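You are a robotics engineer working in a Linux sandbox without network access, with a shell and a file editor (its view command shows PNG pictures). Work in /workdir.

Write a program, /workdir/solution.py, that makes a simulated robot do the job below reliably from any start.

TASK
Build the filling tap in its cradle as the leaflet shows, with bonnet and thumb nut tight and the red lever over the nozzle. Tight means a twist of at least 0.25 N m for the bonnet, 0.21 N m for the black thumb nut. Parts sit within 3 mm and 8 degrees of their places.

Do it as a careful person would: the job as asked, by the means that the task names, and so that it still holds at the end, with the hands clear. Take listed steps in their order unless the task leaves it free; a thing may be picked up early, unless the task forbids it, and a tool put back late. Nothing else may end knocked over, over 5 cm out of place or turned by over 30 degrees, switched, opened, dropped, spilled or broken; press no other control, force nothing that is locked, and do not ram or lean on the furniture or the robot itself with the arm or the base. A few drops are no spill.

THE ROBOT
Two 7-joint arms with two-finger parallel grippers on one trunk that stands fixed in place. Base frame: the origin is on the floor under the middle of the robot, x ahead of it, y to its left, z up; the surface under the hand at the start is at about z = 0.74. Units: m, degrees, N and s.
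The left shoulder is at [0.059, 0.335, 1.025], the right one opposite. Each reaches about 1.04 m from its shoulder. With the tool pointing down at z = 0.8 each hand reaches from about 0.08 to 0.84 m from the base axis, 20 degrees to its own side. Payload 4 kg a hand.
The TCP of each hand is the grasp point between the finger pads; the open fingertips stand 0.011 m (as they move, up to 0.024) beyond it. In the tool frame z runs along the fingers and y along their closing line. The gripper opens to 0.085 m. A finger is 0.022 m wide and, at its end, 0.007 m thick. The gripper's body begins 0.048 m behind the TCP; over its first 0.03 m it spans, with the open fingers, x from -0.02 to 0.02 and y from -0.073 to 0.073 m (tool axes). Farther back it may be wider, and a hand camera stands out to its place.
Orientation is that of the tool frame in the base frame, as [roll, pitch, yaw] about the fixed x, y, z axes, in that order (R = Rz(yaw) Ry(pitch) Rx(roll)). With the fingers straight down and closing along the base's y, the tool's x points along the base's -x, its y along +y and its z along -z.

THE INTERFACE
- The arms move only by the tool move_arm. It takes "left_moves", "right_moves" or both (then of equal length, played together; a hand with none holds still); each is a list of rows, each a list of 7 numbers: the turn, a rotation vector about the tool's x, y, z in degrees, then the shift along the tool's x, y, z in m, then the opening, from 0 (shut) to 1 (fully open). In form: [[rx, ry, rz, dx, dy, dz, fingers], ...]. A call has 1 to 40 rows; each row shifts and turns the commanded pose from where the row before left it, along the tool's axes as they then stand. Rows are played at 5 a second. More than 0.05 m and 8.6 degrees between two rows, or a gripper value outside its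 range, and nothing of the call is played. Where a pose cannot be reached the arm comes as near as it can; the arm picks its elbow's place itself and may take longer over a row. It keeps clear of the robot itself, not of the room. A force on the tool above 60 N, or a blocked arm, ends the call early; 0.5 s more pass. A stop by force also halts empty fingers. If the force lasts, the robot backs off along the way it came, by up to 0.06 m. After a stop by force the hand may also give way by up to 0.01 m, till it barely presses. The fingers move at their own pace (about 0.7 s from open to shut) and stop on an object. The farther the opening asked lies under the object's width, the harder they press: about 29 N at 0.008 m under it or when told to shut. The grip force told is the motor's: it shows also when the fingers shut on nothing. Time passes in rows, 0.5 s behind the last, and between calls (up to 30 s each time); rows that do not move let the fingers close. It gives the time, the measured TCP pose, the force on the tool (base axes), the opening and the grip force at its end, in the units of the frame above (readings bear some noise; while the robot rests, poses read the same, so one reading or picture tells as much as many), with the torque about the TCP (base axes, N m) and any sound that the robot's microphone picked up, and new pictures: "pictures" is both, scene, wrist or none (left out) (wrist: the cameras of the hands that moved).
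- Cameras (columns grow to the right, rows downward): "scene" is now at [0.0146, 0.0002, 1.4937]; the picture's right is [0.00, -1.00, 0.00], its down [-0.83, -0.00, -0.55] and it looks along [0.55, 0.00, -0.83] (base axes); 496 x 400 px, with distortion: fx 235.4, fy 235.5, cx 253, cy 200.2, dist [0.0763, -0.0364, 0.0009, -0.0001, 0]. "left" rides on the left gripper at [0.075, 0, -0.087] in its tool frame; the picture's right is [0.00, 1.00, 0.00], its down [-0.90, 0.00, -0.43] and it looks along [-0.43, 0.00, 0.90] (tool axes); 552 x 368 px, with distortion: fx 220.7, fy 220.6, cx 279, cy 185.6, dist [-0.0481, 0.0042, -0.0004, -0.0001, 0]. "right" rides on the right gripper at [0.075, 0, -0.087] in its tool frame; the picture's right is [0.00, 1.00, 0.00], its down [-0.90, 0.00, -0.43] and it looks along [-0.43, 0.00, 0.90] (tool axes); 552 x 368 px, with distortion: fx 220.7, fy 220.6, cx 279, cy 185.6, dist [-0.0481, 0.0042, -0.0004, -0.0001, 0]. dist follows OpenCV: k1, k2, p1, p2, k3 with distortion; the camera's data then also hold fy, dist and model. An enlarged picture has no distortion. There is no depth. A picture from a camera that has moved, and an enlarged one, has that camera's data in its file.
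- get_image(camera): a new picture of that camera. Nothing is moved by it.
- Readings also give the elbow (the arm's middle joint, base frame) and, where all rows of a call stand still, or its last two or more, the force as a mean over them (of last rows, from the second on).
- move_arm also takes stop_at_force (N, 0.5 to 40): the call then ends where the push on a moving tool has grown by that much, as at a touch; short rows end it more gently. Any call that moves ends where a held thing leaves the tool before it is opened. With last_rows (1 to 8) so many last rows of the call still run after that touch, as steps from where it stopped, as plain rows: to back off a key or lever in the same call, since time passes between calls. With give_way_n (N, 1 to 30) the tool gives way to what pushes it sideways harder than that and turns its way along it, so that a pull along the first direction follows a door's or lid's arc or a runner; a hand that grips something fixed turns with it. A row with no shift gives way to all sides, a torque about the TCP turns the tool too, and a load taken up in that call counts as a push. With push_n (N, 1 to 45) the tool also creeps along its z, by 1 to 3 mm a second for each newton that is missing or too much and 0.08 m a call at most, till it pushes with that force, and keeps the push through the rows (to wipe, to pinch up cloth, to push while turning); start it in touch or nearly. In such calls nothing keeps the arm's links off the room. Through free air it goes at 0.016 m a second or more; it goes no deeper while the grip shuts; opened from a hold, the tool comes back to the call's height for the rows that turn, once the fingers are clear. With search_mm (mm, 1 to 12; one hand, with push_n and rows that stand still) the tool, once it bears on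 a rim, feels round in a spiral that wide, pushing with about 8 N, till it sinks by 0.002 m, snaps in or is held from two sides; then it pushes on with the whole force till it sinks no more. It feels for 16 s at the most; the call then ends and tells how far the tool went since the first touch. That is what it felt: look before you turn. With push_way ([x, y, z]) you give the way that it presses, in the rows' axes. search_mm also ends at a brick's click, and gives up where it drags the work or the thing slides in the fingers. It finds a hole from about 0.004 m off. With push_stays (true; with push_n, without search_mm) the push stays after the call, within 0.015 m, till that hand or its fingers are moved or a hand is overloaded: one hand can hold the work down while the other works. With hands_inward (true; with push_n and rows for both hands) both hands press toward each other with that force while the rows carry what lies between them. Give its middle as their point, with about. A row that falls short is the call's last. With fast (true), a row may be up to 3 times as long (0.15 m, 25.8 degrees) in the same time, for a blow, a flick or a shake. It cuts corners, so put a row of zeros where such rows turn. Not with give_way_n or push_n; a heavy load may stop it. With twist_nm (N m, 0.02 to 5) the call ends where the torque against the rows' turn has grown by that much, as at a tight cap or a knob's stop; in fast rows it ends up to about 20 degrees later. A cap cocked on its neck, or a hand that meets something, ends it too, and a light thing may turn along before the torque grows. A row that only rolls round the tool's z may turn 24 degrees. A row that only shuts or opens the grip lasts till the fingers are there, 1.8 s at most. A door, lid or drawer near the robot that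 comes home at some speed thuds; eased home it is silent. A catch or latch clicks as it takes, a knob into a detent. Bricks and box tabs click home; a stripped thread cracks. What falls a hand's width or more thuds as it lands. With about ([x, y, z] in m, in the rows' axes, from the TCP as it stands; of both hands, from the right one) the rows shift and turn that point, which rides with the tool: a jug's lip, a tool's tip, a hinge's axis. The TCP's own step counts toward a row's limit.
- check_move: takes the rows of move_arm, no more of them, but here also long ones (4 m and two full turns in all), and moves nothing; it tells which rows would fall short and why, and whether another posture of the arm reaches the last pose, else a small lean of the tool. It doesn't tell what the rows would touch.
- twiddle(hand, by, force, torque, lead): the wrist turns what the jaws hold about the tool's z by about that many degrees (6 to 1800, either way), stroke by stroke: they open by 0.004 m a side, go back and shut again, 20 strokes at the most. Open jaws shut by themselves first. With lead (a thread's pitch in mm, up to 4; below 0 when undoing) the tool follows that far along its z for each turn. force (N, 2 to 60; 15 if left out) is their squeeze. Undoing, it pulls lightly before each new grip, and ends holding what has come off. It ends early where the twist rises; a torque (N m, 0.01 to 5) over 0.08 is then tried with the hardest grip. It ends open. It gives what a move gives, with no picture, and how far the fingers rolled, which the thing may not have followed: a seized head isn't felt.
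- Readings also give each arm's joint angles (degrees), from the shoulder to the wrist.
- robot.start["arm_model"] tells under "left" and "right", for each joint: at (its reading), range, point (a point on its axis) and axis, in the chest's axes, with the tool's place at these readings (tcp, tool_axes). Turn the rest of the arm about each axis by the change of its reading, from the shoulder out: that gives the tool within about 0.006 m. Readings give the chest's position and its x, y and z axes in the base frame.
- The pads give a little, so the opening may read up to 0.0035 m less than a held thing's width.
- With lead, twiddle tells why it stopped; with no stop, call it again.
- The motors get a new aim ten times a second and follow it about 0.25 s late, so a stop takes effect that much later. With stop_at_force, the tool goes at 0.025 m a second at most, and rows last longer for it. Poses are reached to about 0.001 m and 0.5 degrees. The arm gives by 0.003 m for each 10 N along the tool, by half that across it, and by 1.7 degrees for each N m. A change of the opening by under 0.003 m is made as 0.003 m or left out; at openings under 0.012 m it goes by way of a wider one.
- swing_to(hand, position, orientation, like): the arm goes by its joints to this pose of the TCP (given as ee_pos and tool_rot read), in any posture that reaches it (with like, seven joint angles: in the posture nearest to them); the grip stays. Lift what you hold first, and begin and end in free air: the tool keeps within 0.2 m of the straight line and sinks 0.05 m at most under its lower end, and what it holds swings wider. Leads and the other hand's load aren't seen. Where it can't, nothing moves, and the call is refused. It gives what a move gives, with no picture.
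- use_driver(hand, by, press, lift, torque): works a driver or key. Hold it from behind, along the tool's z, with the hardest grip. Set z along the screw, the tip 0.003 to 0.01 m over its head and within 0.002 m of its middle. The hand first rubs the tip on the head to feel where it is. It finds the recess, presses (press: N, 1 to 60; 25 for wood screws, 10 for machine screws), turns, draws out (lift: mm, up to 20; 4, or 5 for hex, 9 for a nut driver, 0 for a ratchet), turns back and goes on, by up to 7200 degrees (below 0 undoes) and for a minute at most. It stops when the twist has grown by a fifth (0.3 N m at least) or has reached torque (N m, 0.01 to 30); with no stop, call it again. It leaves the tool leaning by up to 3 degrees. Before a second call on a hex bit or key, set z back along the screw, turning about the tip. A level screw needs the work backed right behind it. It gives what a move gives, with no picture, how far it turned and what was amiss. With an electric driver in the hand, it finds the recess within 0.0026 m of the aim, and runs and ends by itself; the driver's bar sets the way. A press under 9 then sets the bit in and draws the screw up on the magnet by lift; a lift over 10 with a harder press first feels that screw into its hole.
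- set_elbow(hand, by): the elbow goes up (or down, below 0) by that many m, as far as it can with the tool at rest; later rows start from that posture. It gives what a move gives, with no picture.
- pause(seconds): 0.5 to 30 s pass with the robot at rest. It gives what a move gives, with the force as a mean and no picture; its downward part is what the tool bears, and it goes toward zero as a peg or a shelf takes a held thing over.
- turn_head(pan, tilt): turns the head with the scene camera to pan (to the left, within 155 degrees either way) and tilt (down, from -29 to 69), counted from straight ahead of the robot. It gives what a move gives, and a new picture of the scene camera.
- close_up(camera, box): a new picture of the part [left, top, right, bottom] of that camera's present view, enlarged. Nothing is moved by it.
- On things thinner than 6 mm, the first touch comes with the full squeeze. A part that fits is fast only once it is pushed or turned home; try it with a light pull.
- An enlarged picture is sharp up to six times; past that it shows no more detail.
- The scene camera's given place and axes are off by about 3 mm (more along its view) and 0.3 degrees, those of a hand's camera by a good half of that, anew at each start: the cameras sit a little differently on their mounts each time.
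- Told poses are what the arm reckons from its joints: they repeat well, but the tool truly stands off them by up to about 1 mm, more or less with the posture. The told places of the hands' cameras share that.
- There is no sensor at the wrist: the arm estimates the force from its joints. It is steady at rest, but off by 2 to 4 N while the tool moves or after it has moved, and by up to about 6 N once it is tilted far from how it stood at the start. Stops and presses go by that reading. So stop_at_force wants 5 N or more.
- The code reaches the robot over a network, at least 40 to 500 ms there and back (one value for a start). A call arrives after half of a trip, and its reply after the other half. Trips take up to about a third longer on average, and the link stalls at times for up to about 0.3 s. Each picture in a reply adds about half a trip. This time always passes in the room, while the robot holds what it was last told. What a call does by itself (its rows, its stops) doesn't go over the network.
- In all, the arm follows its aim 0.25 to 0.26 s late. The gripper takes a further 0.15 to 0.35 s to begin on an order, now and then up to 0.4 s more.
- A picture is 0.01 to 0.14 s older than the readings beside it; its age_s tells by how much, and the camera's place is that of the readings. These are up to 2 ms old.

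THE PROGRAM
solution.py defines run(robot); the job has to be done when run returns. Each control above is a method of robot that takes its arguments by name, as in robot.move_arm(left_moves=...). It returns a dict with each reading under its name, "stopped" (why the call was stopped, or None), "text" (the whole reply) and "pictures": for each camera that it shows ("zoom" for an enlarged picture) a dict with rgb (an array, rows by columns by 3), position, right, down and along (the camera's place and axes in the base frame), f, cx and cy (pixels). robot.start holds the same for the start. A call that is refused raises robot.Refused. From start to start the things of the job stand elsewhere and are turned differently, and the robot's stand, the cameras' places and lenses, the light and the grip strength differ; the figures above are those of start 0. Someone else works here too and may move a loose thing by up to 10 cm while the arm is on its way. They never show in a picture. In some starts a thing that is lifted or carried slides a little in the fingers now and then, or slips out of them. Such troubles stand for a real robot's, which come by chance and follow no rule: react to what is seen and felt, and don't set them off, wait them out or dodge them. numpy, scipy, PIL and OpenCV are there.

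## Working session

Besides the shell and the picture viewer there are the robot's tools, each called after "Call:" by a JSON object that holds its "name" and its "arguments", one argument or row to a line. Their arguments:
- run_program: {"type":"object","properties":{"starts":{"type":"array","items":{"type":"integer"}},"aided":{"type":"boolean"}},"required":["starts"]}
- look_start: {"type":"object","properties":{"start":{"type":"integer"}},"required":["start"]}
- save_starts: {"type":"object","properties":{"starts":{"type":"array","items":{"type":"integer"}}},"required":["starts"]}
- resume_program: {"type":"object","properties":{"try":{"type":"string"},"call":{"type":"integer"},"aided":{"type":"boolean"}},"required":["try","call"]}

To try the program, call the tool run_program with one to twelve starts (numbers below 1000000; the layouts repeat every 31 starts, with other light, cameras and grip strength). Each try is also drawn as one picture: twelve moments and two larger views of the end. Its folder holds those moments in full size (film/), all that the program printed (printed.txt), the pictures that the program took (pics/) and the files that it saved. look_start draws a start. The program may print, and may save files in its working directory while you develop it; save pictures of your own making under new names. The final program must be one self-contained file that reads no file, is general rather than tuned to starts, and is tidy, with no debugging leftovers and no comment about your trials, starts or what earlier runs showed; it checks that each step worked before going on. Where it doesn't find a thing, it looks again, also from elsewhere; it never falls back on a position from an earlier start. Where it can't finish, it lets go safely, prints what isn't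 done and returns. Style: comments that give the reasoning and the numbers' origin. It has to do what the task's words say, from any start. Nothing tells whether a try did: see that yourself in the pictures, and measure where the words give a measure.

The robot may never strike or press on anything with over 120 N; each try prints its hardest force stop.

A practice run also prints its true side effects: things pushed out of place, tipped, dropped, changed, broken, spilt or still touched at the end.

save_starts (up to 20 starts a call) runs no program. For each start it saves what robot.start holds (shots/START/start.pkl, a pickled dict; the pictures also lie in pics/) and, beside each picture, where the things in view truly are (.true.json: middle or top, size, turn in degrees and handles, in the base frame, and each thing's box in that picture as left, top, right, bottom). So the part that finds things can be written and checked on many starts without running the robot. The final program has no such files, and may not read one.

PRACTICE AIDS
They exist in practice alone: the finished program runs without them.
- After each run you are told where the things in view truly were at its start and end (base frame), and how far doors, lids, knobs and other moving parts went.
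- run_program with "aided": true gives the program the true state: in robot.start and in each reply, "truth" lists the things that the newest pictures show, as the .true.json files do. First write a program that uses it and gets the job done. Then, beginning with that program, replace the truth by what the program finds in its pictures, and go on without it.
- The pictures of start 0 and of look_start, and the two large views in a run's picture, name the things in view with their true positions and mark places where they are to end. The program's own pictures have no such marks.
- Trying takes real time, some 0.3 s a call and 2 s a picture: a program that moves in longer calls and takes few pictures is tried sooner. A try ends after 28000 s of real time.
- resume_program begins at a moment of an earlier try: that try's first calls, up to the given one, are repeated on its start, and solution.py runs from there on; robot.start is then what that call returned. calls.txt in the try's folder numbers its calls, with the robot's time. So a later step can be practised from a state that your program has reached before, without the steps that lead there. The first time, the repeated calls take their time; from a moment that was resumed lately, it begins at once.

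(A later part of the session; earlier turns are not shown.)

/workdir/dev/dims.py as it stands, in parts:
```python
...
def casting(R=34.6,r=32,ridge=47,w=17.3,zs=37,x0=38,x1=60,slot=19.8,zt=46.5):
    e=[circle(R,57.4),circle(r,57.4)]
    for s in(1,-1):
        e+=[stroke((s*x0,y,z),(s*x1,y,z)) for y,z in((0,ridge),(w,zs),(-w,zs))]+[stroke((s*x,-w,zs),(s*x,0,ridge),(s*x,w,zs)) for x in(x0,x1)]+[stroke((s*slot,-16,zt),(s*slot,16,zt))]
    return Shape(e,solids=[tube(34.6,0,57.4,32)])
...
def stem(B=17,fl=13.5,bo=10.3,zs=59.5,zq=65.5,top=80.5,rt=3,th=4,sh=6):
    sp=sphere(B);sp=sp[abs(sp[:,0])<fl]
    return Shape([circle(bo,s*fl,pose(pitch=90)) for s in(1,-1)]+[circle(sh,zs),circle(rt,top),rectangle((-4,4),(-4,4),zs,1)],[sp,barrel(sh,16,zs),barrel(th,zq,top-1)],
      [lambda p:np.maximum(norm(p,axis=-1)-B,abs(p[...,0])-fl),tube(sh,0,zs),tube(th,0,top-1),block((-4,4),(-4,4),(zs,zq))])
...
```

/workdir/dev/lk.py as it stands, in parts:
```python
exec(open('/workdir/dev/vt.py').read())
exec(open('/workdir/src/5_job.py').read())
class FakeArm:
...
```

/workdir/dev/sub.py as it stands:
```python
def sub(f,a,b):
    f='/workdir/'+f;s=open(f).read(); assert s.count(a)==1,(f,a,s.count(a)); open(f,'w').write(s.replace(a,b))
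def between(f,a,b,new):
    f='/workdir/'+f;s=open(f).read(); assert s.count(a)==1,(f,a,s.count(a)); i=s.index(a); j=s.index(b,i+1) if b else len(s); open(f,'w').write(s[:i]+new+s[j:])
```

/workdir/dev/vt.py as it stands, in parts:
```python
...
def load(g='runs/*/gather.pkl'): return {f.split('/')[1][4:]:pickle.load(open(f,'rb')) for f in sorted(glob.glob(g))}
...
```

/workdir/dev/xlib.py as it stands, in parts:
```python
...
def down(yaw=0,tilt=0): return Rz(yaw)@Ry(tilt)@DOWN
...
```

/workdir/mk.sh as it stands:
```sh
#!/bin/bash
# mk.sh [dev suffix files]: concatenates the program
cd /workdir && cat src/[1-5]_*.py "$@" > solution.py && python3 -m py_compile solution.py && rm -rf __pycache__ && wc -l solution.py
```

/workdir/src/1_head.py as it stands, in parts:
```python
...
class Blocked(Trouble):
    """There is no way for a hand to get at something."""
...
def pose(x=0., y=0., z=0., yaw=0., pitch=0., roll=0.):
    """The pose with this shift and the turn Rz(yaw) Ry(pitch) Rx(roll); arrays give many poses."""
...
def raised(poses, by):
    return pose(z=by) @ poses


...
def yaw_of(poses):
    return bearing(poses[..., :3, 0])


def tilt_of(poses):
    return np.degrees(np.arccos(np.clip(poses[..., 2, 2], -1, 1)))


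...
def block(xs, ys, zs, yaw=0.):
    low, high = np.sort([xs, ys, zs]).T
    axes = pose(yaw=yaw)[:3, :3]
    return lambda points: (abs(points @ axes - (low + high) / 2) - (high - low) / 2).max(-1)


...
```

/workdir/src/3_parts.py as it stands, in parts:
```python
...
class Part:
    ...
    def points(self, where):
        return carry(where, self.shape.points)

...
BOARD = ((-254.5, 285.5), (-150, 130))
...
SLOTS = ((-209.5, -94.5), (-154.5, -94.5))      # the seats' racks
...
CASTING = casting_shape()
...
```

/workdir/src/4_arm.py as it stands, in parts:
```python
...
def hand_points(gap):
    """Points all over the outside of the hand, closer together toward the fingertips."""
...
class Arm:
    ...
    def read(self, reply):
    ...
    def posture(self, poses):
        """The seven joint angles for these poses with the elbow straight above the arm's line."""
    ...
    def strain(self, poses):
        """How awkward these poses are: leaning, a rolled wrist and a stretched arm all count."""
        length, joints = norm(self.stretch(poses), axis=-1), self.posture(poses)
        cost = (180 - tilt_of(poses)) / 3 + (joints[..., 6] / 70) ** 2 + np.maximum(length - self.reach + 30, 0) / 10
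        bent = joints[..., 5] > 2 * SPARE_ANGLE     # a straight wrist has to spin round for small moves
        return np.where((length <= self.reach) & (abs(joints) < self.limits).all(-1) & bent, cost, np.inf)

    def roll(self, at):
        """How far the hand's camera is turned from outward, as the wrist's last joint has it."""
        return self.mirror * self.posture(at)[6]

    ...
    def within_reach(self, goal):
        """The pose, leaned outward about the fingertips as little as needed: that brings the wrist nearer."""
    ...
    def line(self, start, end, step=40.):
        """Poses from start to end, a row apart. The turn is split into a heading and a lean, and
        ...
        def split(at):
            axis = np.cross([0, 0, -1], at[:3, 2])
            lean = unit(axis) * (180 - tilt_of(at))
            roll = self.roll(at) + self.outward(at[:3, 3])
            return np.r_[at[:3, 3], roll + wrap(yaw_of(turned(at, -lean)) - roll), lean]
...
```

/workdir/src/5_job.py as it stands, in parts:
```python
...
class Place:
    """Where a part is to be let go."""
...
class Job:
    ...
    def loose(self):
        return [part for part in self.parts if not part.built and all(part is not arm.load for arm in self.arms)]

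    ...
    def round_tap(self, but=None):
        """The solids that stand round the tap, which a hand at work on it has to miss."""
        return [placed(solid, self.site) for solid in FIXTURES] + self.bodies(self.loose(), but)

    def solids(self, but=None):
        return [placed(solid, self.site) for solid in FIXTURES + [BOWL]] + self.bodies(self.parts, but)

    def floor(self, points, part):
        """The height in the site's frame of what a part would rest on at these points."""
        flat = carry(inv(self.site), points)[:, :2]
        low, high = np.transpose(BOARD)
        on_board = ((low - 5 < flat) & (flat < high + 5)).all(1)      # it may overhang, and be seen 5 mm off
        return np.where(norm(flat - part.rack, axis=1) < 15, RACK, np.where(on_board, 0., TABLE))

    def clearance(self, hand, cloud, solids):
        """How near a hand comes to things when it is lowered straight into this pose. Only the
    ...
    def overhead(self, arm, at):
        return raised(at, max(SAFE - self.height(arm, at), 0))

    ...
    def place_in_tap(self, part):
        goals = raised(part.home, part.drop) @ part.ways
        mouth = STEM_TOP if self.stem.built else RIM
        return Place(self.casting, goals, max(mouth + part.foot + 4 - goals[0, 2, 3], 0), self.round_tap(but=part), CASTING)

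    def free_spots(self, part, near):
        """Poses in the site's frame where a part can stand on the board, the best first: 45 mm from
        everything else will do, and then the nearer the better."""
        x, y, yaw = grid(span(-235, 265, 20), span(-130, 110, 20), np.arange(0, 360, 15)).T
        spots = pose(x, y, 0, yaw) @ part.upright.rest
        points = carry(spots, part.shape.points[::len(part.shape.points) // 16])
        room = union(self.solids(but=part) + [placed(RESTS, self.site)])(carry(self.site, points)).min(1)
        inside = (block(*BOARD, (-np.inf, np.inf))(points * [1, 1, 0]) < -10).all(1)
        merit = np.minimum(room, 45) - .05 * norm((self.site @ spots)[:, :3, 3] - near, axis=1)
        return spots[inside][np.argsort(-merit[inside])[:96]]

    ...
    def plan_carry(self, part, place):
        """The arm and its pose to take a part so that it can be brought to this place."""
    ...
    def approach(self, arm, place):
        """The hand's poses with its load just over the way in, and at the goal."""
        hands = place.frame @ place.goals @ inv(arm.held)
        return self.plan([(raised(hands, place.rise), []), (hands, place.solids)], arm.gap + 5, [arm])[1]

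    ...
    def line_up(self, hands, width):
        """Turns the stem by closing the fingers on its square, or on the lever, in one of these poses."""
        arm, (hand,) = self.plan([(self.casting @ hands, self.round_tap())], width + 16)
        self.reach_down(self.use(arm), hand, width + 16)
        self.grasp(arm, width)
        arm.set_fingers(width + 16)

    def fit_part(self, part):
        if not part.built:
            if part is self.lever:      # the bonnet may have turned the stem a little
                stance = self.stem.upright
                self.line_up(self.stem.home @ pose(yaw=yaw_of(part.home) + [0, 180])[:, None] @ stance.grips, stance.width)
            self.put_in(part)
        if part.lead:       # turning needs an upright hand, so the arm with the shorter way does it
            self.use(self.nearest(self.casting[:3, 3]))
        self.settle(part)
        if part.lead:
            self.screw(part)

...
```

```bash
cd /workdir && python3 - <<'EOF'
import json
for s in (1,6,18):
  for t in json.load(open(f'shots/{s}/pics/000_scene.true.json'))['things']:
    if t['name'] in('ball stem','red lever','valve casting','bonnet'): print(s,{k:v for k,v in t.items() if k!='box'})
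EOF
cat > dev/t_plan.py <<'EOF'
exec(open('/workdir/dev/lk.py').read())
import json
class R: pass
NAMES={'bonnet gasket':3,'bonnet':4,'stem packing':5,'gland collar':6,'red lever':7,'lever washer':8,'black thumb nut':9,'ball stem':2}
def true_job(s):
    r=R();r.start=pickle.load(open(f'/workdir/shots/{s}/start.pkl','rb'));j=Job(r)
    th={}
    for c in('scene','left','right'):
        for t in json.load(open(f'/workdir/shots/{s}/pics/000_{c}.true.json'))['things']: th[t['name']]=t
    c=th['valve casting'];j.site=j.casting=pose(*1000*np.array(c['centre'][:2]),750,c['yaw'])@pose(x=-16.5)
    for p,sl in zip(j.seats,SLOTS[::-1]): p.where=j.site@pose(*sl,16)
    j.parts[3].where=j.site@pose(-189.5,75,8);j.parts[7].where=j.site@pose(102.5,-100,8);j.parts[8].where=j.site@pose(40.5,-100,8)
    for n,i in NAMES.items():
        if n not in th or i in(3,7,8): continue
        t=th[n];p=j.parts[i];xy=1000*np.array(t['centre'][:2]);z=750 if t['foot_top_z'][0]>.745 else 740
        if t['tilt']>60:
            p.stance=p.fallen;p.where=pose(*xy,z,yaw_of(j.site)+180)@pose(x=-30)@p.fallen.rest
        else: p.where=pose(*xy,z,t['yaw'])@p.upright.rest
    j.use=lambda arm:(setattr(j,'active',arm),arm)[1]
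    return j
def attempt(j,p,place_for):
    t0=time.time();place=place_for(p);arm,take=j.plan_carry(p,place)
    arm.load,arm.held,arm.gap=p,inv(take)@p.where,p.stance.width;cl=j.clearance(take,hand_points(p.stance.width+8),j.solids(but=p))
    try: above,down=j.approach(arm,place)
    finally: arm.load=None
    path=[arm.within_reach(j.overhead(arm,a)) for a in arm.line(j.overhead(arm,take),j.overhead(arm,above))]
    bad=np.isinf(arm.strain(np.array(path))).sum()
    return '%s %s l%.0f/%.0f r%.0f/%.0f c%.0f%s%s'%(p.name.split()[-1][:4],arm.side[0],180-tilt_of(take),180-tilt_of(down),arm.roll(take),arm.roll(down),cl,' BAD%d'%bad if bad else '',' %.0fs'%(time.time()-t0) if time.time()-t0>3 else ''),down@arm.held
if __name__=='__main__':
  for s in map(int,sys.argv[1:]):
    j=true_job(s);out=[]
    for p in j.parts:
        if p.where is None: out.append(p.name+'?');p.built=True;continue
        for k in range(3):
            try:
                if p.stance is p.fallen: raise Blocked('fallen')
                txt,_=attempt(j,p,j.place_in_tap);out.append(txt);break
            except Blocked as e:
                out.append('BLOCKED(%s)'%e)
                others=sorted([o for o in j.loose() if o is not p and o.where is not None],key=lambda o:norm(o.points(o.where)-p.where[:3,3],axis=1).min())
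                for o in [p]+others[:3]:
                    if o in j.seats: continue
                    try: txt,w=attempt(j,o,j.place_aside)
                    except Blocked: continue
                    o.where=raised(w,-o.stance.drop);o.stance=o.upright;out.append('ASIDE '+txt+str((inv(j.site)@o.where)[:3,3].round()));break
        p.built=True;p.where=j.casting@p.home
    print(s,' | '.join(out),flush=True)
EOF
time (python3 dev/t_plan.py 0 1 2 3 4 5 6 7 8 9 10 > /tmp/a.txt 2>&1 & python3 dev/t_plan.py 11 12 13 14 15 16 17 18 19 20 > /tmp/b.txt 2>&1; wait); cat /tmp/a.txt /tmp/b.txt
```

```text
1 {'name': 'ball stem', 'centre': [0.561, 0.451, 0.752], 'size': [0.027, 0.034, 0.101], 'yaw': -1.0, 'tilt': 100, 'foot_top_z': [0.724, 0.78]}
1 {'name': 'red lever', 'centre': [0.611, -0.043, 0.762], 'size': [0.134, 0.022, 0.008], 'yaw': -90.0, 'tilt': 0, 'foot_top_z': [0.758, 0.766]}
1 {'name': 'bonnet', 'centre': [0.826, 0.104, 0.762], 'size': [0.06, 0.06, 0.025], 'yaw': 9.0, 'tilt': 0, 'foot_top_z': [0.75, 0.775]}
6 {'name': 'ball stem', 'centre': [0.646, 0.265, 0.8], 'size': [0.027, 0.034, 0.101], 'yaw': -90.0, 'tilt': 0, 'foot_top_z': [0.75, 0.851]}
6 {'name': 'red lever', 'centre': [0.561, -0.093, 0.762], 'size': [0.134, 0.022, 0.008], 'yaw': -90.0, 'tilt': 0, 'foot_top_z': [0.758, 0.766]}
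6 {'name': 'bonnet', 'centre': [0.759, -0.029, 0.762], 'size': [0.06, 0.06, 0.025], 'yaw': 74.0, 'tilt': 0, 'foot_top_z': [0.75, 0.775]}
6 {'name': 'valve casting', 'centre': [0.661, 0.049, 0.796], 'size': [0.198, 0.07, 0.093], 'yaw': -90.0, 'tilt': 0, 'foot_top_z': [0.75, 0.843]}
18 {'name': 'ball stem', 'centre': [0.515, 0.402, 0.752], 'size': [0.027, 0.034, 0.101], 'yaw': 0.0, 'tilt': 99, 'foot_top_z': [0.727, 0.777]}
18 {'name': 'red lever', 'centre': [0.511, -0.093, 0.762], 'size': [0.134, 0.022, 0.008], 'yaw': -90.0, 'tilt': 0, 'foot_top_z': [0.758, 0.766]}
18 {'name': 'bonnet', 'centre': [0.662, -0.157, 0.762], 'size': [0.06, 0.06, 0.025], 'yaw': -161.0, 'tilt': 0, 'foot_top_z': [0.75, 0.775]}
18 {'name': 'valve casting', 'centre': [0.611, 0.049, 0.796], 'size': [0.198, 0.07, 0.093], 'yaw': -90.0, 'tilt': 0, 'foot_top_z': [0.75, 0.843]}
0 ring r l0/0 r-42/-27 c11 | ring r l6/0 r-48/-25 c11 | stem r l0/0 r-7/64 c15 | gask l l0/0 r12/45 c6 | bonn r l0/0 r27/34 c16 | pack r l0/0 r2/4 c15 | coll r l0/0 r74/4 c9 | leve r l0/0 r69/66 c15 | wash r l0/0 r18/4 c15 | nut r l0/0 r-31/4 c12
Traceback (most recent call last):
  File "/workdir/dev/t_plan.py", line 31, in <module>
    j=true_job(s);out=[]
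  File "/workdir/dev/t_plan.py", line 10, in true_job
    c=th['valve casting'];j.site=j.casting=pose(*1000*np.array(c['centre'][:2]),750,c['yaw'])@pose(x=-16.5)
      ~~^^^^^^^^^^^^^^^^^
KeyError: 'valve casting'
11 ring l l0/0 r12/22 c11 | ring l l0/0 r6/25 c11 | stem l l0/0 r17/24 c15 | gask l l0/0 r4/7 c5 | bonn r l6/6 r-30/29 c15 | pack l l0/0 r32/-6 c12 | coll l l0/0 r-57/-6 c10 | leve l l0/0 r-54/-64 c15 | wash l l0/0 r1/-6 c15 | nut l l3/3 r-22/-6 c12
12 ring l l0/0 r25/32 c11 | ring l l0/0 r19/35 c11 | stem l l0/0 r24/-57 c15 | gask l l0/0 r13/1 c6 | bonn r l0/0 r158/32 c15 | pack r l0/0 r-40/2 c11 | coll r l0/0 r-28/2 c10 | leve r l0/0 r67/64 c15 | wash r l0/0 r16/2 c15 | nut r l0/0 r25/2 c11
13 ring l l0/0 r18/26 c11 | ring l l0/0 r12/29 c11 | stem l l0/0 r-14/28 c15 | gask l l0/0 r8/10 c6 | bonn l l14/14 r-6/-42 c15 | pack l l0/0 r18/-2 c14 | coll r l0/0 r6/0 c15 | leve r l0/0 r64/62 c15 | wash r l0/0 r14/0 c15 | nut r l3/3 r3/0 c11
14 ring l l6/0 r11/24 c9 | ring l l0/0 r7/27 c11 | stem l l0/0 r8/-64 c15 | gask l l0/0 r4/-7 c5 | bonn l l10/10 r9/-42 c10 | pack l l0/0 r33/-4 c14 | coll l l0/0 r44/-4 c12 | leve l l0/0 r-51/-62 c15 | wash l l0/0 r4/-4 c15 | nut r l0/0 r0/-6 c27
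15 ring r l0/0 r-38/-24 c11 | ring l l26/14 r16/-138 c3 BAD2 | stem r l0/0 r-15/68 c15 | gask l l0/0 r16/64 c6 | bonn r l6/6 r7/42 c15 | pack r l0/0 r-42/-7 c11 | coll r l0/0 r2/-7 c15 | leve r l0/0 r74/70 c15 | wash r l0/0 r-22/-7 c15 | nut r l0/0 r58/-7 c11
16 ring l l0/0 r19/28 c11 | ring l l0/0 r13/31 c11 | stem l l0/0 r22/30 c15 | gask l l0/0 r9/-3 c6 | bonn r l3/3 r-15/29 c9 | pack r l0/0 r5/-2 c15 | coll r l0/0 r60/-2 c16 | leve r l0/0 r62/60 c15 | wash r l0/0 r11/-2 c15 | nut r l0/0 r37/-2 c11
17 ring l l0/0 r14/24 c11 | ring l l0/0 r7/27 c11 | stem l l0/0 r-3/26 c15 | gask l l0/0 r4/-7 c5 | bonn r l0/0 r149/24 c16 | pack r l0/0 r3/-6 c15 | coll r l0/0 r7/-6 c15 | leve r l0/0 r57/56 c15 | wash r l0/0 r7/-6 c15 | nut l l0/0 r-139/-4 c9
<string>:95: RuntimeWarning: invalid value encountered in add
18 ring l l0/0 r14/24 c11 | ring l l0/0 r7/27 c11 | BLOCKED(fallen) | BLOCKED(fallen) | BLOCKED(fallen) | gask l l0/0 r4/-7 c5 | bonn r l0/0 r-27/24 c19 | pack r l0/0 r-7/-6 c16 | BLOCKED(it lies under something else) | BLOCKED(it lies under something else) | BLOCKED(it lies under something else) | leve r l0/0 r57/56 c15 | wash r l0/0 r7/-6 c15 | nut r l0/0 r-7/-6 c13
19 ring r l18/6 r-60/-33 c10 | ring l l0/0 r12/29 c11 | stem l l0/0 r-57/28 c15 | gask l l0/0 r8/10 c6 | bonn r l3/3 r-8/31 c11 | pack r l0/0 r-0/0 c10 | coll l l0/0 r-37/-2 c9 | leve l l0/0 r-50/-60 c15 | wash l l0/0 r5/-2 c15 | nut l l10/10 r28/-3 c9
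20 ring r l0/0 r-42/-27 c6 | ring r l6/0 r-48/-25 c11 | stem r l0/0 r-48/-26 c15 | gask l l0/0 r12/45 c6 | bonn r l6/6 r5/37 c7 | pack r l0/0 r-1/4 c10 | coll l l0/0 r-79/1 c10 | leve l l0/0 r-47/-57 c15 | wash r l0/0 r18/4 c15 | nut r l0/0 r-3/4 c27
real	0m19.378s
user	0m19.906s
sys	0m1.198s
```

```bash
cd /workdir && cat > /tmp/ed.py <<'EOF'
exec(open('/workdir/dev/sub.py').read())
f='src/5_job.py'
sub(f,"        inside = (block(*BOARD, (-np.inf, np.inf))(points * [1, 1, 0]) < -10).all(1)\n","        low, high = np.transpose(BOARD)\n        inside = ((low + 10 < points[..., :2]) & (points[..., :2] < high - 10)).all((1, 2))\n")
sub(f,"""        return Place(self.casting, goals, max(mouth + part.foot + 4 - goals[0, 2, 3], 0), self.round_tap(but=part), CASTING)
""","""        rise = max(mouth + part.foot + 4 - goals[0, 2, 3], 0)
        return Place(self.casting, goals, rise, self.round_tap(but=part), CASTING)
""")
sub(f,"""                stance = self.stem.upright
                self.line_up(self.stem.home @ pose(yaw=yaw_of(part.home) + [0, 180])[:, None] @ stance.grips, stance.width)
""","""                aims = self.stem.home @ pose(yaw=yaw_of(part.home)) @ self.stem.ways
                self.line_up(aims[:, None] @ self.stem.upright.grips, self.stem.upright.width)
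""")
sub('dev/t_plan.py',"    c=th['valve casting'];j.site=j.casting=pose(*1000*np.array(c['centre'][:2]),750,c['yaw'])@pose(x=-16.5)","    c=th['green work board'];j.site=j.casting=pose(*1000*np.array(c['centre'][:2]),750,-90)@pose(-15.5,10)")
EOF
python3 /tmp/ed.py; time (python3 dev/t_plan.py 1 2 3 4 5 6 7 8 9 10 > /tmp/a.txt 2>&1 & python3 dev/t_plan.py 18 > /tmp/b.txt 2>&1; wait); cat /tmp/a.txt /tmp/b.txt
```

```text
Traceback (most recent call last):
  File "/workdir/dev/t_plan.py", line 31, in <module>
    j=true_job(s);out=[]
  File "/workdir/dev/t_plan.py", line 10, in true_job
    c=th['green work board'];j.site=j.casting=pose(*1000*np.array(c['centre'][:2]),750,-90)@pose(-15.5,10)
      ~~^^^^^^^^^^^^^^^^^^^^
KeyError: 'green work board'
18 ring l l0/0 r14/24 c11 | ring l l0/0 r7/27 c11 | BLOCKED(fallen) | ASIDE stem l l35/64 r36/-128 c14[ 5. 90. 20.] | stem l l0/0 r23/-64 c15 | gask l l0/0 r4/-7 c5 | bonn r l0/0 r-27/24 c19 | pack r l0/0 r-7/-6 c16 | BLOCKED(it lies under something else) | ASIDE wash r l0/0 r52/-5 c4[205. -30.   0.] | coll r l0/0 r51/-6 c10 | leve r l0/0 r57/56 c15 | wash r l0/0 r-5/-6 c16 | nut r l0/0 r-7/-6 c13
real	0m3.134s
user	0m3.469s
sys	0m0.127s
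```

```bash
cd /workdir && cat > /tmp/ed.py <<'EOF'
exec(open('/workdir/dev/sub.py').read())
sub('dev/t_plan.py',"    c=th['green work board'];j.site=j.casting=pose(*1000*np.array(c['centre'][:2]),750,-90)@pose(-15.5,10)","    c=th['red lever'];j.site=j.casting=pose(*1000*np.array(c['centre'][:2]),750,-90)@pose(-157.5,100)")
EOF
python3 /tmp/ed.py; time (python3 dev/t_plan.py 1 2 3 4 5  > /tmp/a.txt 2>&1 & python3 dev/t_plan.py 6 7 8 9 10 > /tmp/b.txt 2>&1; wait); cat /tmp/a.txt /tmp/b.txt; ./mk.sh dev/spy.py
```

```text
1 ring l l0/0 r6/17 c11 | ring l l0/0 r1/20 c11 | BLOCKED(fallen) | ASIDE stem l l35/64 r41/123 c14 BAD6[185. -30.  20.] | stem l l6/6 r-29/-76 c15 | gask l l3/3 r-0/1 c5 | bonn l l14/14 r-5/-52 c15 | pack l l0/0 r53/3 c5 | coll l l0/0 r-62/3 c10 | leve l l0/0 r-60/-70 c15 | wash l l0/0 r-5/3 c15 | nut r l18/18 r4/-5 c15
2 ring l l0/0 r11/21 c11 | ring l l0/0 r6/23 c11 | stem l l3/3 r-86/23 c15 | gask l l3/3 r4/21 c5 | bonn r l18/18 r11/37 c15 | pack l l0/0 r-6/7 c15 | coll l l0/0 r-4/7 c15 | leve l l0/0 r-56/-66 c15 | wash l l0/0 r-1/7 c15 | nut r l10/10 r43/-1 c12
3 ring l l0/0 r12/22 c11 | ring l l6/0 r8/25 c5 | stem l l0/0 r-21/24 c15 | gask l l0/0 r4/7 c5 | bonn r l10/10 r-18/31 c15 | pack l l0/0 r-62/-6 c14 | coll l l0/0 r-3/-6 c15 | leve l l0/0 r-54/-64 c15 | wash l l0/0 r1/-6 c15 | nut l l0/0 r11/-6 c9
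4 ring l l0/0 r14/24 c11 | ring l l0/0 r7/27 c11 | stem l l0/0 r8/26 c15 | gask l l0/0 r5/-7 c5 | bonn r l0/0 r-57/24 c7 | pack r l0/0 r-5/-6 c15 | coll r l0/0 r144/-6 c9 | leve r l0/0 r57/56 c15 | wash r l0/0 r7/-6 c15 | nut r l0/0 r-3/-6 c23
5 ring r l0/0 r-42/-27 c11 | ring r l6/0 r-48/-25 c11 | stem r l0/0 r36/-26 c16 | gask l l0/0 r13/45 c6 | bonn r l3/3 r-14/35 c15 | pack l l0/0 r-71/1 c8 | coll l l0/0 r3/1 c15 | leve l l0/0 r-47/-57 c15 | wash r l0/0 r18/4 c15 | nut r l10/10 r5/5 c13
6 ring l l0/0 r12/22 c11 | ring l l0/0 r6/25 c11 | stem l l0/0 r6/24 c15 | gask l l0/0 r4/7 c5 | bonn r l10/10 r23/31 c15 | pack l l0/0 r24/-6 c12 | coll l l3/3 r-146/-6 c9 | leve l l0/0 r-54/-64 c15 | wash l l0/0 r1/-6 c15 | nut r l3/3 r6/-3 c21
7 ring l l0/6 r21/30 c11 | ring l l0/12 r16/35 c11 | stem r l3/3 r40/-25 c15 | gask l l6/6 r13/29 c4 | bonn r l3/3 r37/37 c14 | pack l l10/10 r81/-1 c9 | coll r l3/3 r-4/6 c15 | leve r l3/3 r75/69 c15 | wash r l3/3 r6/6 c10 | nut r l14/14 r3/7 c14
8 BLOCKED(no hand can get at it) | ASIDE stem r l0/0 r4/3 c15[185. -30.  20.] | ring r l0/0 r-45/-29 c11 | ring r l0/0 r-48/-27 c11 | stem r l0/0 r3/-28 c15 | gask l l0/0 r13/1 c6 | bonn r l0/0 r-62/32 c3 | pack r l0/0 r-15/2 c2 | coll r l0/0 r-11/2 c11 | leve r l0/0 r67/64 c15 | wash r l0/0 r16/2 c15 | nut r l0/0 r-32/2 c13
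9 ring l l0/0 r25/32 c11 | ring l l0/0 r19/35 c11 | stem l l0/0 r50/34 c15 | gask l l0/0 r13/1 c6 | bonn r l0/0 r-71/32 c9 | pack r l0/0 r5/2 c15 | coll r l0/0 r-7/2 c15 | leve r l0/0 r67/64 c15 | wash r l0/0 r16/2 c15 | nut r l0/0 r72/2 c10
10 ring l l0/0 r25/32 c11 | ring l l0/0 r19/35 c11 | stem l l0/0 r17/34 c15 | gask l l0/0 r13/1 c6 | bonn r l0/0 r14/32 c15 | pack r l0/0 r-31/2 c15 | coll r l0/0 r3/2 c12 | leve r l0/0 r67/64 c15 | wash r l0/0 r16/2 c15 | nut r l0/0 r-1/2 c27
1591 solution.py
real	0m9.625s
user	0m17.316s
sys	0m0.390s
```

```bash
cd /workdir && cat > /tmp/t.py <<'EOF'
import sys;sys.argv=['x']
exec(open('/workdir/dev/t_plan.py').read())
for s,k,pf in (1,2,'place_aside'),(18,2,'place_aside'),(15,1,'place_in_tap'):
    j=true_job(s);p=j.parts[k];j.active=j.arms[1]
    j.parts[0].built=True;j.parts[0].where=j.casting@j.parts[0].home
    place=getattr(j,pf)(p);arm,take=j.plan_carry(p,place)
    arm.load,arm.held,arm.gap=p,inv(take)@p.where,p.stance.width
    above,down=j.approach(arm,place)
    path=np.array([take]+[arm.within_reach(j.overhead(arm,a)) for a in arm.line(j.overhead(arm,take),j.overhead(arm,above))]+[down])
    print(s,arm.side,arm.limits)
    for a in path[[0,*range(1,len(path)-1,3),-1]]: print('  ',a[:3,3].round(),'z',a[:3,2],'J',arm.posture(a).round(),arm.strain(a).round(1))
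EOF
python3 /tmp/t.py
```

```text
1 left [160. 111. 160. 130. 160. 102. 160.]
   [561. 468. 767.] z [ 0.   -0.57 -0.82] J [-32.  60.   0.  74. -31.  70. -41.] 12.0
   [567. 439. 903.] z [ 0.05 -0.52 -0.85] J [-29.  44.   0.  77. -30.  75. -46.] 11.0
   [583. 353. 912.] z [ 0.2  -0.35 -0.91] J [-16.  32.   0.  94. -30.  52. -43.] 8.4
   [600. 266. 921.] z [ 0.35 -0.17 -0.92] J [  1.  26.   0. 102. -18.  32. -55.] 8.3
   [616. 180. 929.] z [ 0.49  0.01 -0.87] J [ 21.  27.   0. 103.  25.  25. -99.] inf
   [633.  93. 937.] z [ 0.61  0.18 -0.77] J [  37.   34.    0.   95.   55.   39. -127.] 16.5
   [649.   7. 940.] z [ 0.71  0.33 -0.62] J [  49.   47.    0.   79.   63.   57. -126.] 20.5
   [666. -79. 938.] z [ 0.78  0.45 -0.43] J [  56.   64.    0.   53.   68.   76. -113.] 24.0
   [666. -79. 815.] z [ 0.78  0.45 -0.43] J [  56.   75.    0.   52.   71.   72. -123.] 24.5
18 left [160. 111. 160. 130. 160. 102. 160.]
   [515. 419. 767.] z [ 0.   -0.57 -0.82] J [-30.  54.   0.  90. -34.  61. -36.] 11.9
   [522. 406. 901.] z [ 0.   -0.59 -0.81] J [-29.  41.   0.  86. -32.  75. -40.] 12.3
   [543. 368. 906.] z [ 0.   -0.63 -0.77] J [-26.  43.   0.  84. -36.  76. -21.] 13.2
   [563. 330. 910.] z [ 0.   -0.68 -0.74] J [-23.  44.   0.  83. -40.  77.  -3.] 14.2
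   [584. 292. 914.] z [ 0.   -0.72 -0.7 ] J [-19.  46.   0.  80. -44.  77.  16.] 15.3
   [605. 254. 918.] z [ 0.   -0.76 -0.65] J [-16.  48.   0.  78. -48.  78.  34.] 16.6
   [625. 216. 922.] z [ 0.   -0.79 -0.61] J [-13.  50.   0.  75. -52.  78.  52.] 18.0
   [646. 178. 927.] z [ 0.   -0.83 -0.56] J [-10.  53.   0.  71. -56.  78.  71.] 19.6
   [667. 140. 934.] z [ 0.   -0.86 -0.52] J [ -7.  55.   0.  67. -60.  79.  88.] 21.2
   [687. 102. 938.] z [-0.   -0.88 -0.47] J [ -4.  59.   0.  62. -64.  79. 106.] 23.0
   [701.  77. 815.] z [ 0.   -0.9  -0.43] J [ -2.  72.   0.  58. -68.  75. 128.] 24.8
15 left [160. 111. 160. 130. 160. 102. 160.]
   [570. 124. 798.] z [-0.44 -0.   -0.9 ] J [ 18.  67.   0.  45.  -8.  93. -16.] 8.7
   [573. 116. 921.] z [-0.42 -0.   -0.91] J [ 18.  60.   0.  36.  -8. 107. -13.] inf
   [584.  92. 921.] z [-0.35 -0.   -0.94] J [ 21.  59.   0.  36.  -7. 104.   4.] inf
   [594.  67. 921.] z [-0.28 -0.   -0.96] J [ 23.  59.   0.  36.  -6. 100.  22.] 5.5
   [604.  43. 921.] z [-0.2  -0.   -0.98] J [25. 58.  0. 36. -5. 96. 39.] 4.3
   [614.  19. 921.] z [-0.13 -0.   -0.99] J [28. 58.  0. 36. -3. 93. 56.] 3.2
   [624.  -5. 921.] z [-0.05 -0.   -1.  ] J [30. 58.  0. 35. -2. 89. 73.] 2.3
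   [634. -29. 921.] z [ 0.02  0.   -1.  ] J [32. 58.  0. 35.  1. 86. 90.] 2.4
   [644. -54. 921.] z [ 0.09  0.   -1.  ] J [ 35.  59.   0.  33.   3.  83. 107.] 4.7
   [654. -78. 921.] z [ 0.17  0.   -0.99] J [ 37.  60.   0.  32.   6.  80. 123.] 7.2
   [ 664. -102.  921.] z [ 0.24  0.   -0.97] J [ 39.  61.   0.  30.   9.  78. 140.] 9.8
   [ 664. -102.  835.] z [ 0.24  0.   -0.97] J [ 39.  64.   0.  40.  10.  66. 138.] 8.5
```

Call:
{"name": "run_program", "arguments": {
  "starts": [31,49],
  "aided": true
}}

```text
start 31: the program ran to its end; ended at 1754 s after 1014 calls; force stops 0; side effects: none; picture: runs/029_start31/film.png
truly, at the start (base frame, m): seat ring middle [0.567, 0.175, 0.766], turned -90.0 degrees; seat ring middle [0.567, 0.12, 0.766], turned -90.0 degrees; ball stem middle [0.524, -0.024, 0.8], turned -154.0 degrees; bonnet gasket middle [0.736, 0.155, 0.76], turned -90.0 degrees; stem packing middle [0.513, 0.053, 0.755], turned 12.0 degrees; gland collar middle [0.623, 0.099, 0.753], turned -84.0 degrees; lever washer middle [0.561, -0.075, 0.759], turned -90.0 degrees; red lever middle [0.561, -0.193, 0.762], turned -90.0 degrees; bonnet middle [0.679, -0.244, 0.762], turned -115.0 degrees; black thumb nut middle [0.736, -0.079, 0.756], turned 124.0 degrees; valve casting middle [0.661, -0.051, 0.796], turned -90.0 degrees; green work board middle [0.651, -0.05, 0.761], turned -90.0 degrees
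truly, at the end (base frame, m): seat ring middle [0.66, -0.017, 0.777], turned -91.0 degrees; seat ring middle [0.66, -0.051, 0.777], turned -91.0 degrees; ball stem middle [0.661, -0.035, 0.806], turned -99.0 degrees; bonnet gasket middle [0.661, -0.035, 0.798], turned -81.0 degrees; stem packing middle [0.661, -0.035, 0.822], turned -21.0 degrees; gland collar middle [0.661, -0.035, 0.83], turned -36.0 degrees; lever washer middle [0.661, -0.035, 0.844], turned -167.0 degrees; red lever middle [0.66, -0.09, 0.838], turned -91.0 degrees; bonnet middle [0.661, -0.034, 0.812], turned -97.0 degrees; black thumb nut middle [0.661, -0.035, 0.852], turned 72.0 degrees
The blue seat ring: it slipped out of the fingers.
The yellow packing: it slipped out of the fingers.
The brown collar: it slipped out of the fingers.
The black thumb nut: it turns on and on without getting tight.
The black thumb nut: it turns on and on without getting tight.
The black thumb nut: it turns on and on without getting tight.
The black thumb nut: it turns on and on without getting tight.
The black thumb nut: it turns on and on without getting tight.
The black thumb nut: it turns on and on without getting tight.
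The tap is not finished: the black thumb nut is not as it should be. Parts that are not in it: none.
calls 1014 sim 1754.5 real 3829 built 10

start 49: the program ran to its end; ended at 1784 s after 1031 calls; force stops 0; side effects: none; picture: runs/029_start49/film.png
truly, at the start (base frame, m): seat ring middle [0.517, 0.275, 0.766], turned -90.0 degrees; seat ring middle [0.517, 0.22, 0.766], turned -90.0 degrees; ball stem middle [0.515, 0.401, 0.752], turned 0.0 degrees; bonnet gasket middle [0.686, 0.255, 0.76], turned -90.0 degrees; stem packing middle [0.463, 0.149, 0.755], turned 28.0 degrees; gland collar middle [0.509, 0.002, 0.753], turned 148.0 degrees; lever washer middle [0.511, 0.025, 0.759], turned -90.0 degrees; red lever middle [0.511, -0.093, 0.762], turned -90.0 degrees; bonnet middle [0.662, -0.157, 0.762], turned -161.0 degrees; black thumb nut middle [0.696, -0.046, 0.756], turned -13.0 degrees; valve casting middle [0.611, 0.049, 0.796], turned -90.0 degrees; green work board middle [0.601, 0.05, 0.761], turned -90.0 degrees; tap leaflet middle [0.864, 0.053, 0.873], turned -93.0 degrees
truly, at the end (base frame, m): seat ring middle [0.611, 0.08, 0.777], turned -89.0 degrees; seat ring middle [0.612, 0.046, 0.777], turned -89.0 degrees; ball stem middle [0.612, 0.063, 0.806], turned -95.0 degrees; bonnet gasket middle [0.612, 0.064, 0.798], turned -120.0 degrees; stem packing middle [0.612, 0.063, 0.822], turned 24.0 degrees; gland collar middle [0.612, 0.063, 0.83], turned -157.0 degrees; lever washer middle [0.613, 0.063, 0.844], turned -31.0 degrees; red lever middle [0.614, 0.008, 0.838], turned -88.0 degrees; bonnet middle [0.612, 0.063, 0.812], turned -97.0 degrees; black thumb nut middle [0.612, 0.062, 0.852],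 turned -101.0 degrees; blue water sample middle [0.396, -0.695, 0.754], turned -178.0 degrees
The blue seat ring: it slipped out of the fingers.
The black thumb nut: it turns on and on without getting tight.
The black thumb nut: it turns on and on without getting tight.
The black thumb nut: it turns on and on without getting tight.
The black thumb nut: it turns on and on without getting tight.
The black thumb nut: it turns on and on without getting tight.
The black thumb nut: it turns on and on without getting tight.
The tap is not finished: the black thumb nut is not as it should be. Parts that are not in it: none.
calls 1031 sim 1784.0 real 4020 built 10
```

```bash
cd /workdir && ls runs | tail -5; grep -n "> screw\|> fit_part\|TROUBLE" runs/029_start31/dev_log.txt | sed -E 's/ +/ /g' | cut -c1-120 | head -50
```

```text
027_start37
027_start38
027_start40
029_start31
029_start49
37: 30 70.8 129 > fit_part [blue seat ring]
85: 52 136.1 202 > fit_part [blue seat ring]
108: 62 158.8 222 TROUBLE bring it slipped out of the fingers
109: 62 158.8 222 TROUBLE insert it slipped out of the fingers
110: 62 158.8 222 TROUBLE fit_part it slipped out of the fingers
112: 63 160.2 223 > fit_part [blue seat ring]
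164: 89 207.2 280 > fit_part [ball stem]
217: 110 242.4 328 > fit_part [red gasket]
277: 142 303.0 409 > fit_part [bonnet]
326: 164 344.2 462 > screw [bonnet]
373: 204 477.0 902 > fit_part [yellow packing]
393: 213 494.3 922 TROUBLE bring it slipped out of the fingers
394: 213 494.3 922 TROUBLE insert it slipped out of the fingers
395: 213 494.3 922 TROUBLE fit_part it slipped out of the fingers
397: 214 495.6 923 > fit_part [yellow packing]
445: 240 539.9 979 > fit_part [brown collar]
464: 249 559.0 999 TROUBLE bring it slipped out of the fingers
465: 249 559.0 999 TROUBLE insert it slipped out of the fingers
466: 249 559.0 999 TROUBLE fit_part it slipped out of the fingers
468: 250 560.3 1000 > fit_part [brown collar]
513: 275 599.2 1046 > fit_part [red lever]
566: 301 640.2 1101 > fit_part [washer]
628: 336 698.0 1221 > fit_part [black thumb nut]
672: 357 729.9 1265 > screw [black thumb nut]
778: 462 970.6 1953 TROUBLE screw it turns on and on without getting tight
779: 462 970.6 1953 TROUBLE fit_part it turns on and on without getting tight
780: 462 970.6 1953 > fit_part [black thumb nut]
792: 467 976.8 1960 > screw [black thumb nut]
898: 572 1128.7 2338 TROUBLE screw it turns on and on without getting tight
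899: 572 1128.7 2338 TROUBLE fit_part it turns on and on without getting tight
900: 572 1128.7 2338 > fit_part [black thumb nut]
912: 577 1134.7 2344 > screw [black thumb nut]
1018: 682 1279.0 2705 TROUBLE screw it turns on and on without getting tight
1019: 682 1279.0 2705 TROUBLE fit_part it turns on and on without getting tight
1020: 682 1279.0 2705 > fit_part [black thumb nut]
1032: 687 1285.2 2712 > screw [black thumb nut]
1138: 792 1441.8 3099 TROUBLE screw it turns on and on without getting tight
1139: 792 1441.8 3099 TROUBLE fit_part it turns on and on without getting tight
1140: 792 1441.8 3099 > fit_part [black thumb nut]
1152: 797 1447.4 3105 > screw [black thumb nut]
1258: 902 1602.5 3489 TROUBLE screw it turns on and on without getting tight
1259: 902 1602.5 3489 TROUBLE fit_part it turns on and on without getting tight
1260: 902 1602.5 3489 > fit_part [black thumb nut]
1272: 907 1608.5 3496 > screw [black thumb nut]
1378:1012 1749.9 3826 TROUBLE screw it turns on and on without getting tight
1379:1012 1749.9 3826 TROUBLE fit_part it turns on and on without getting tight
```

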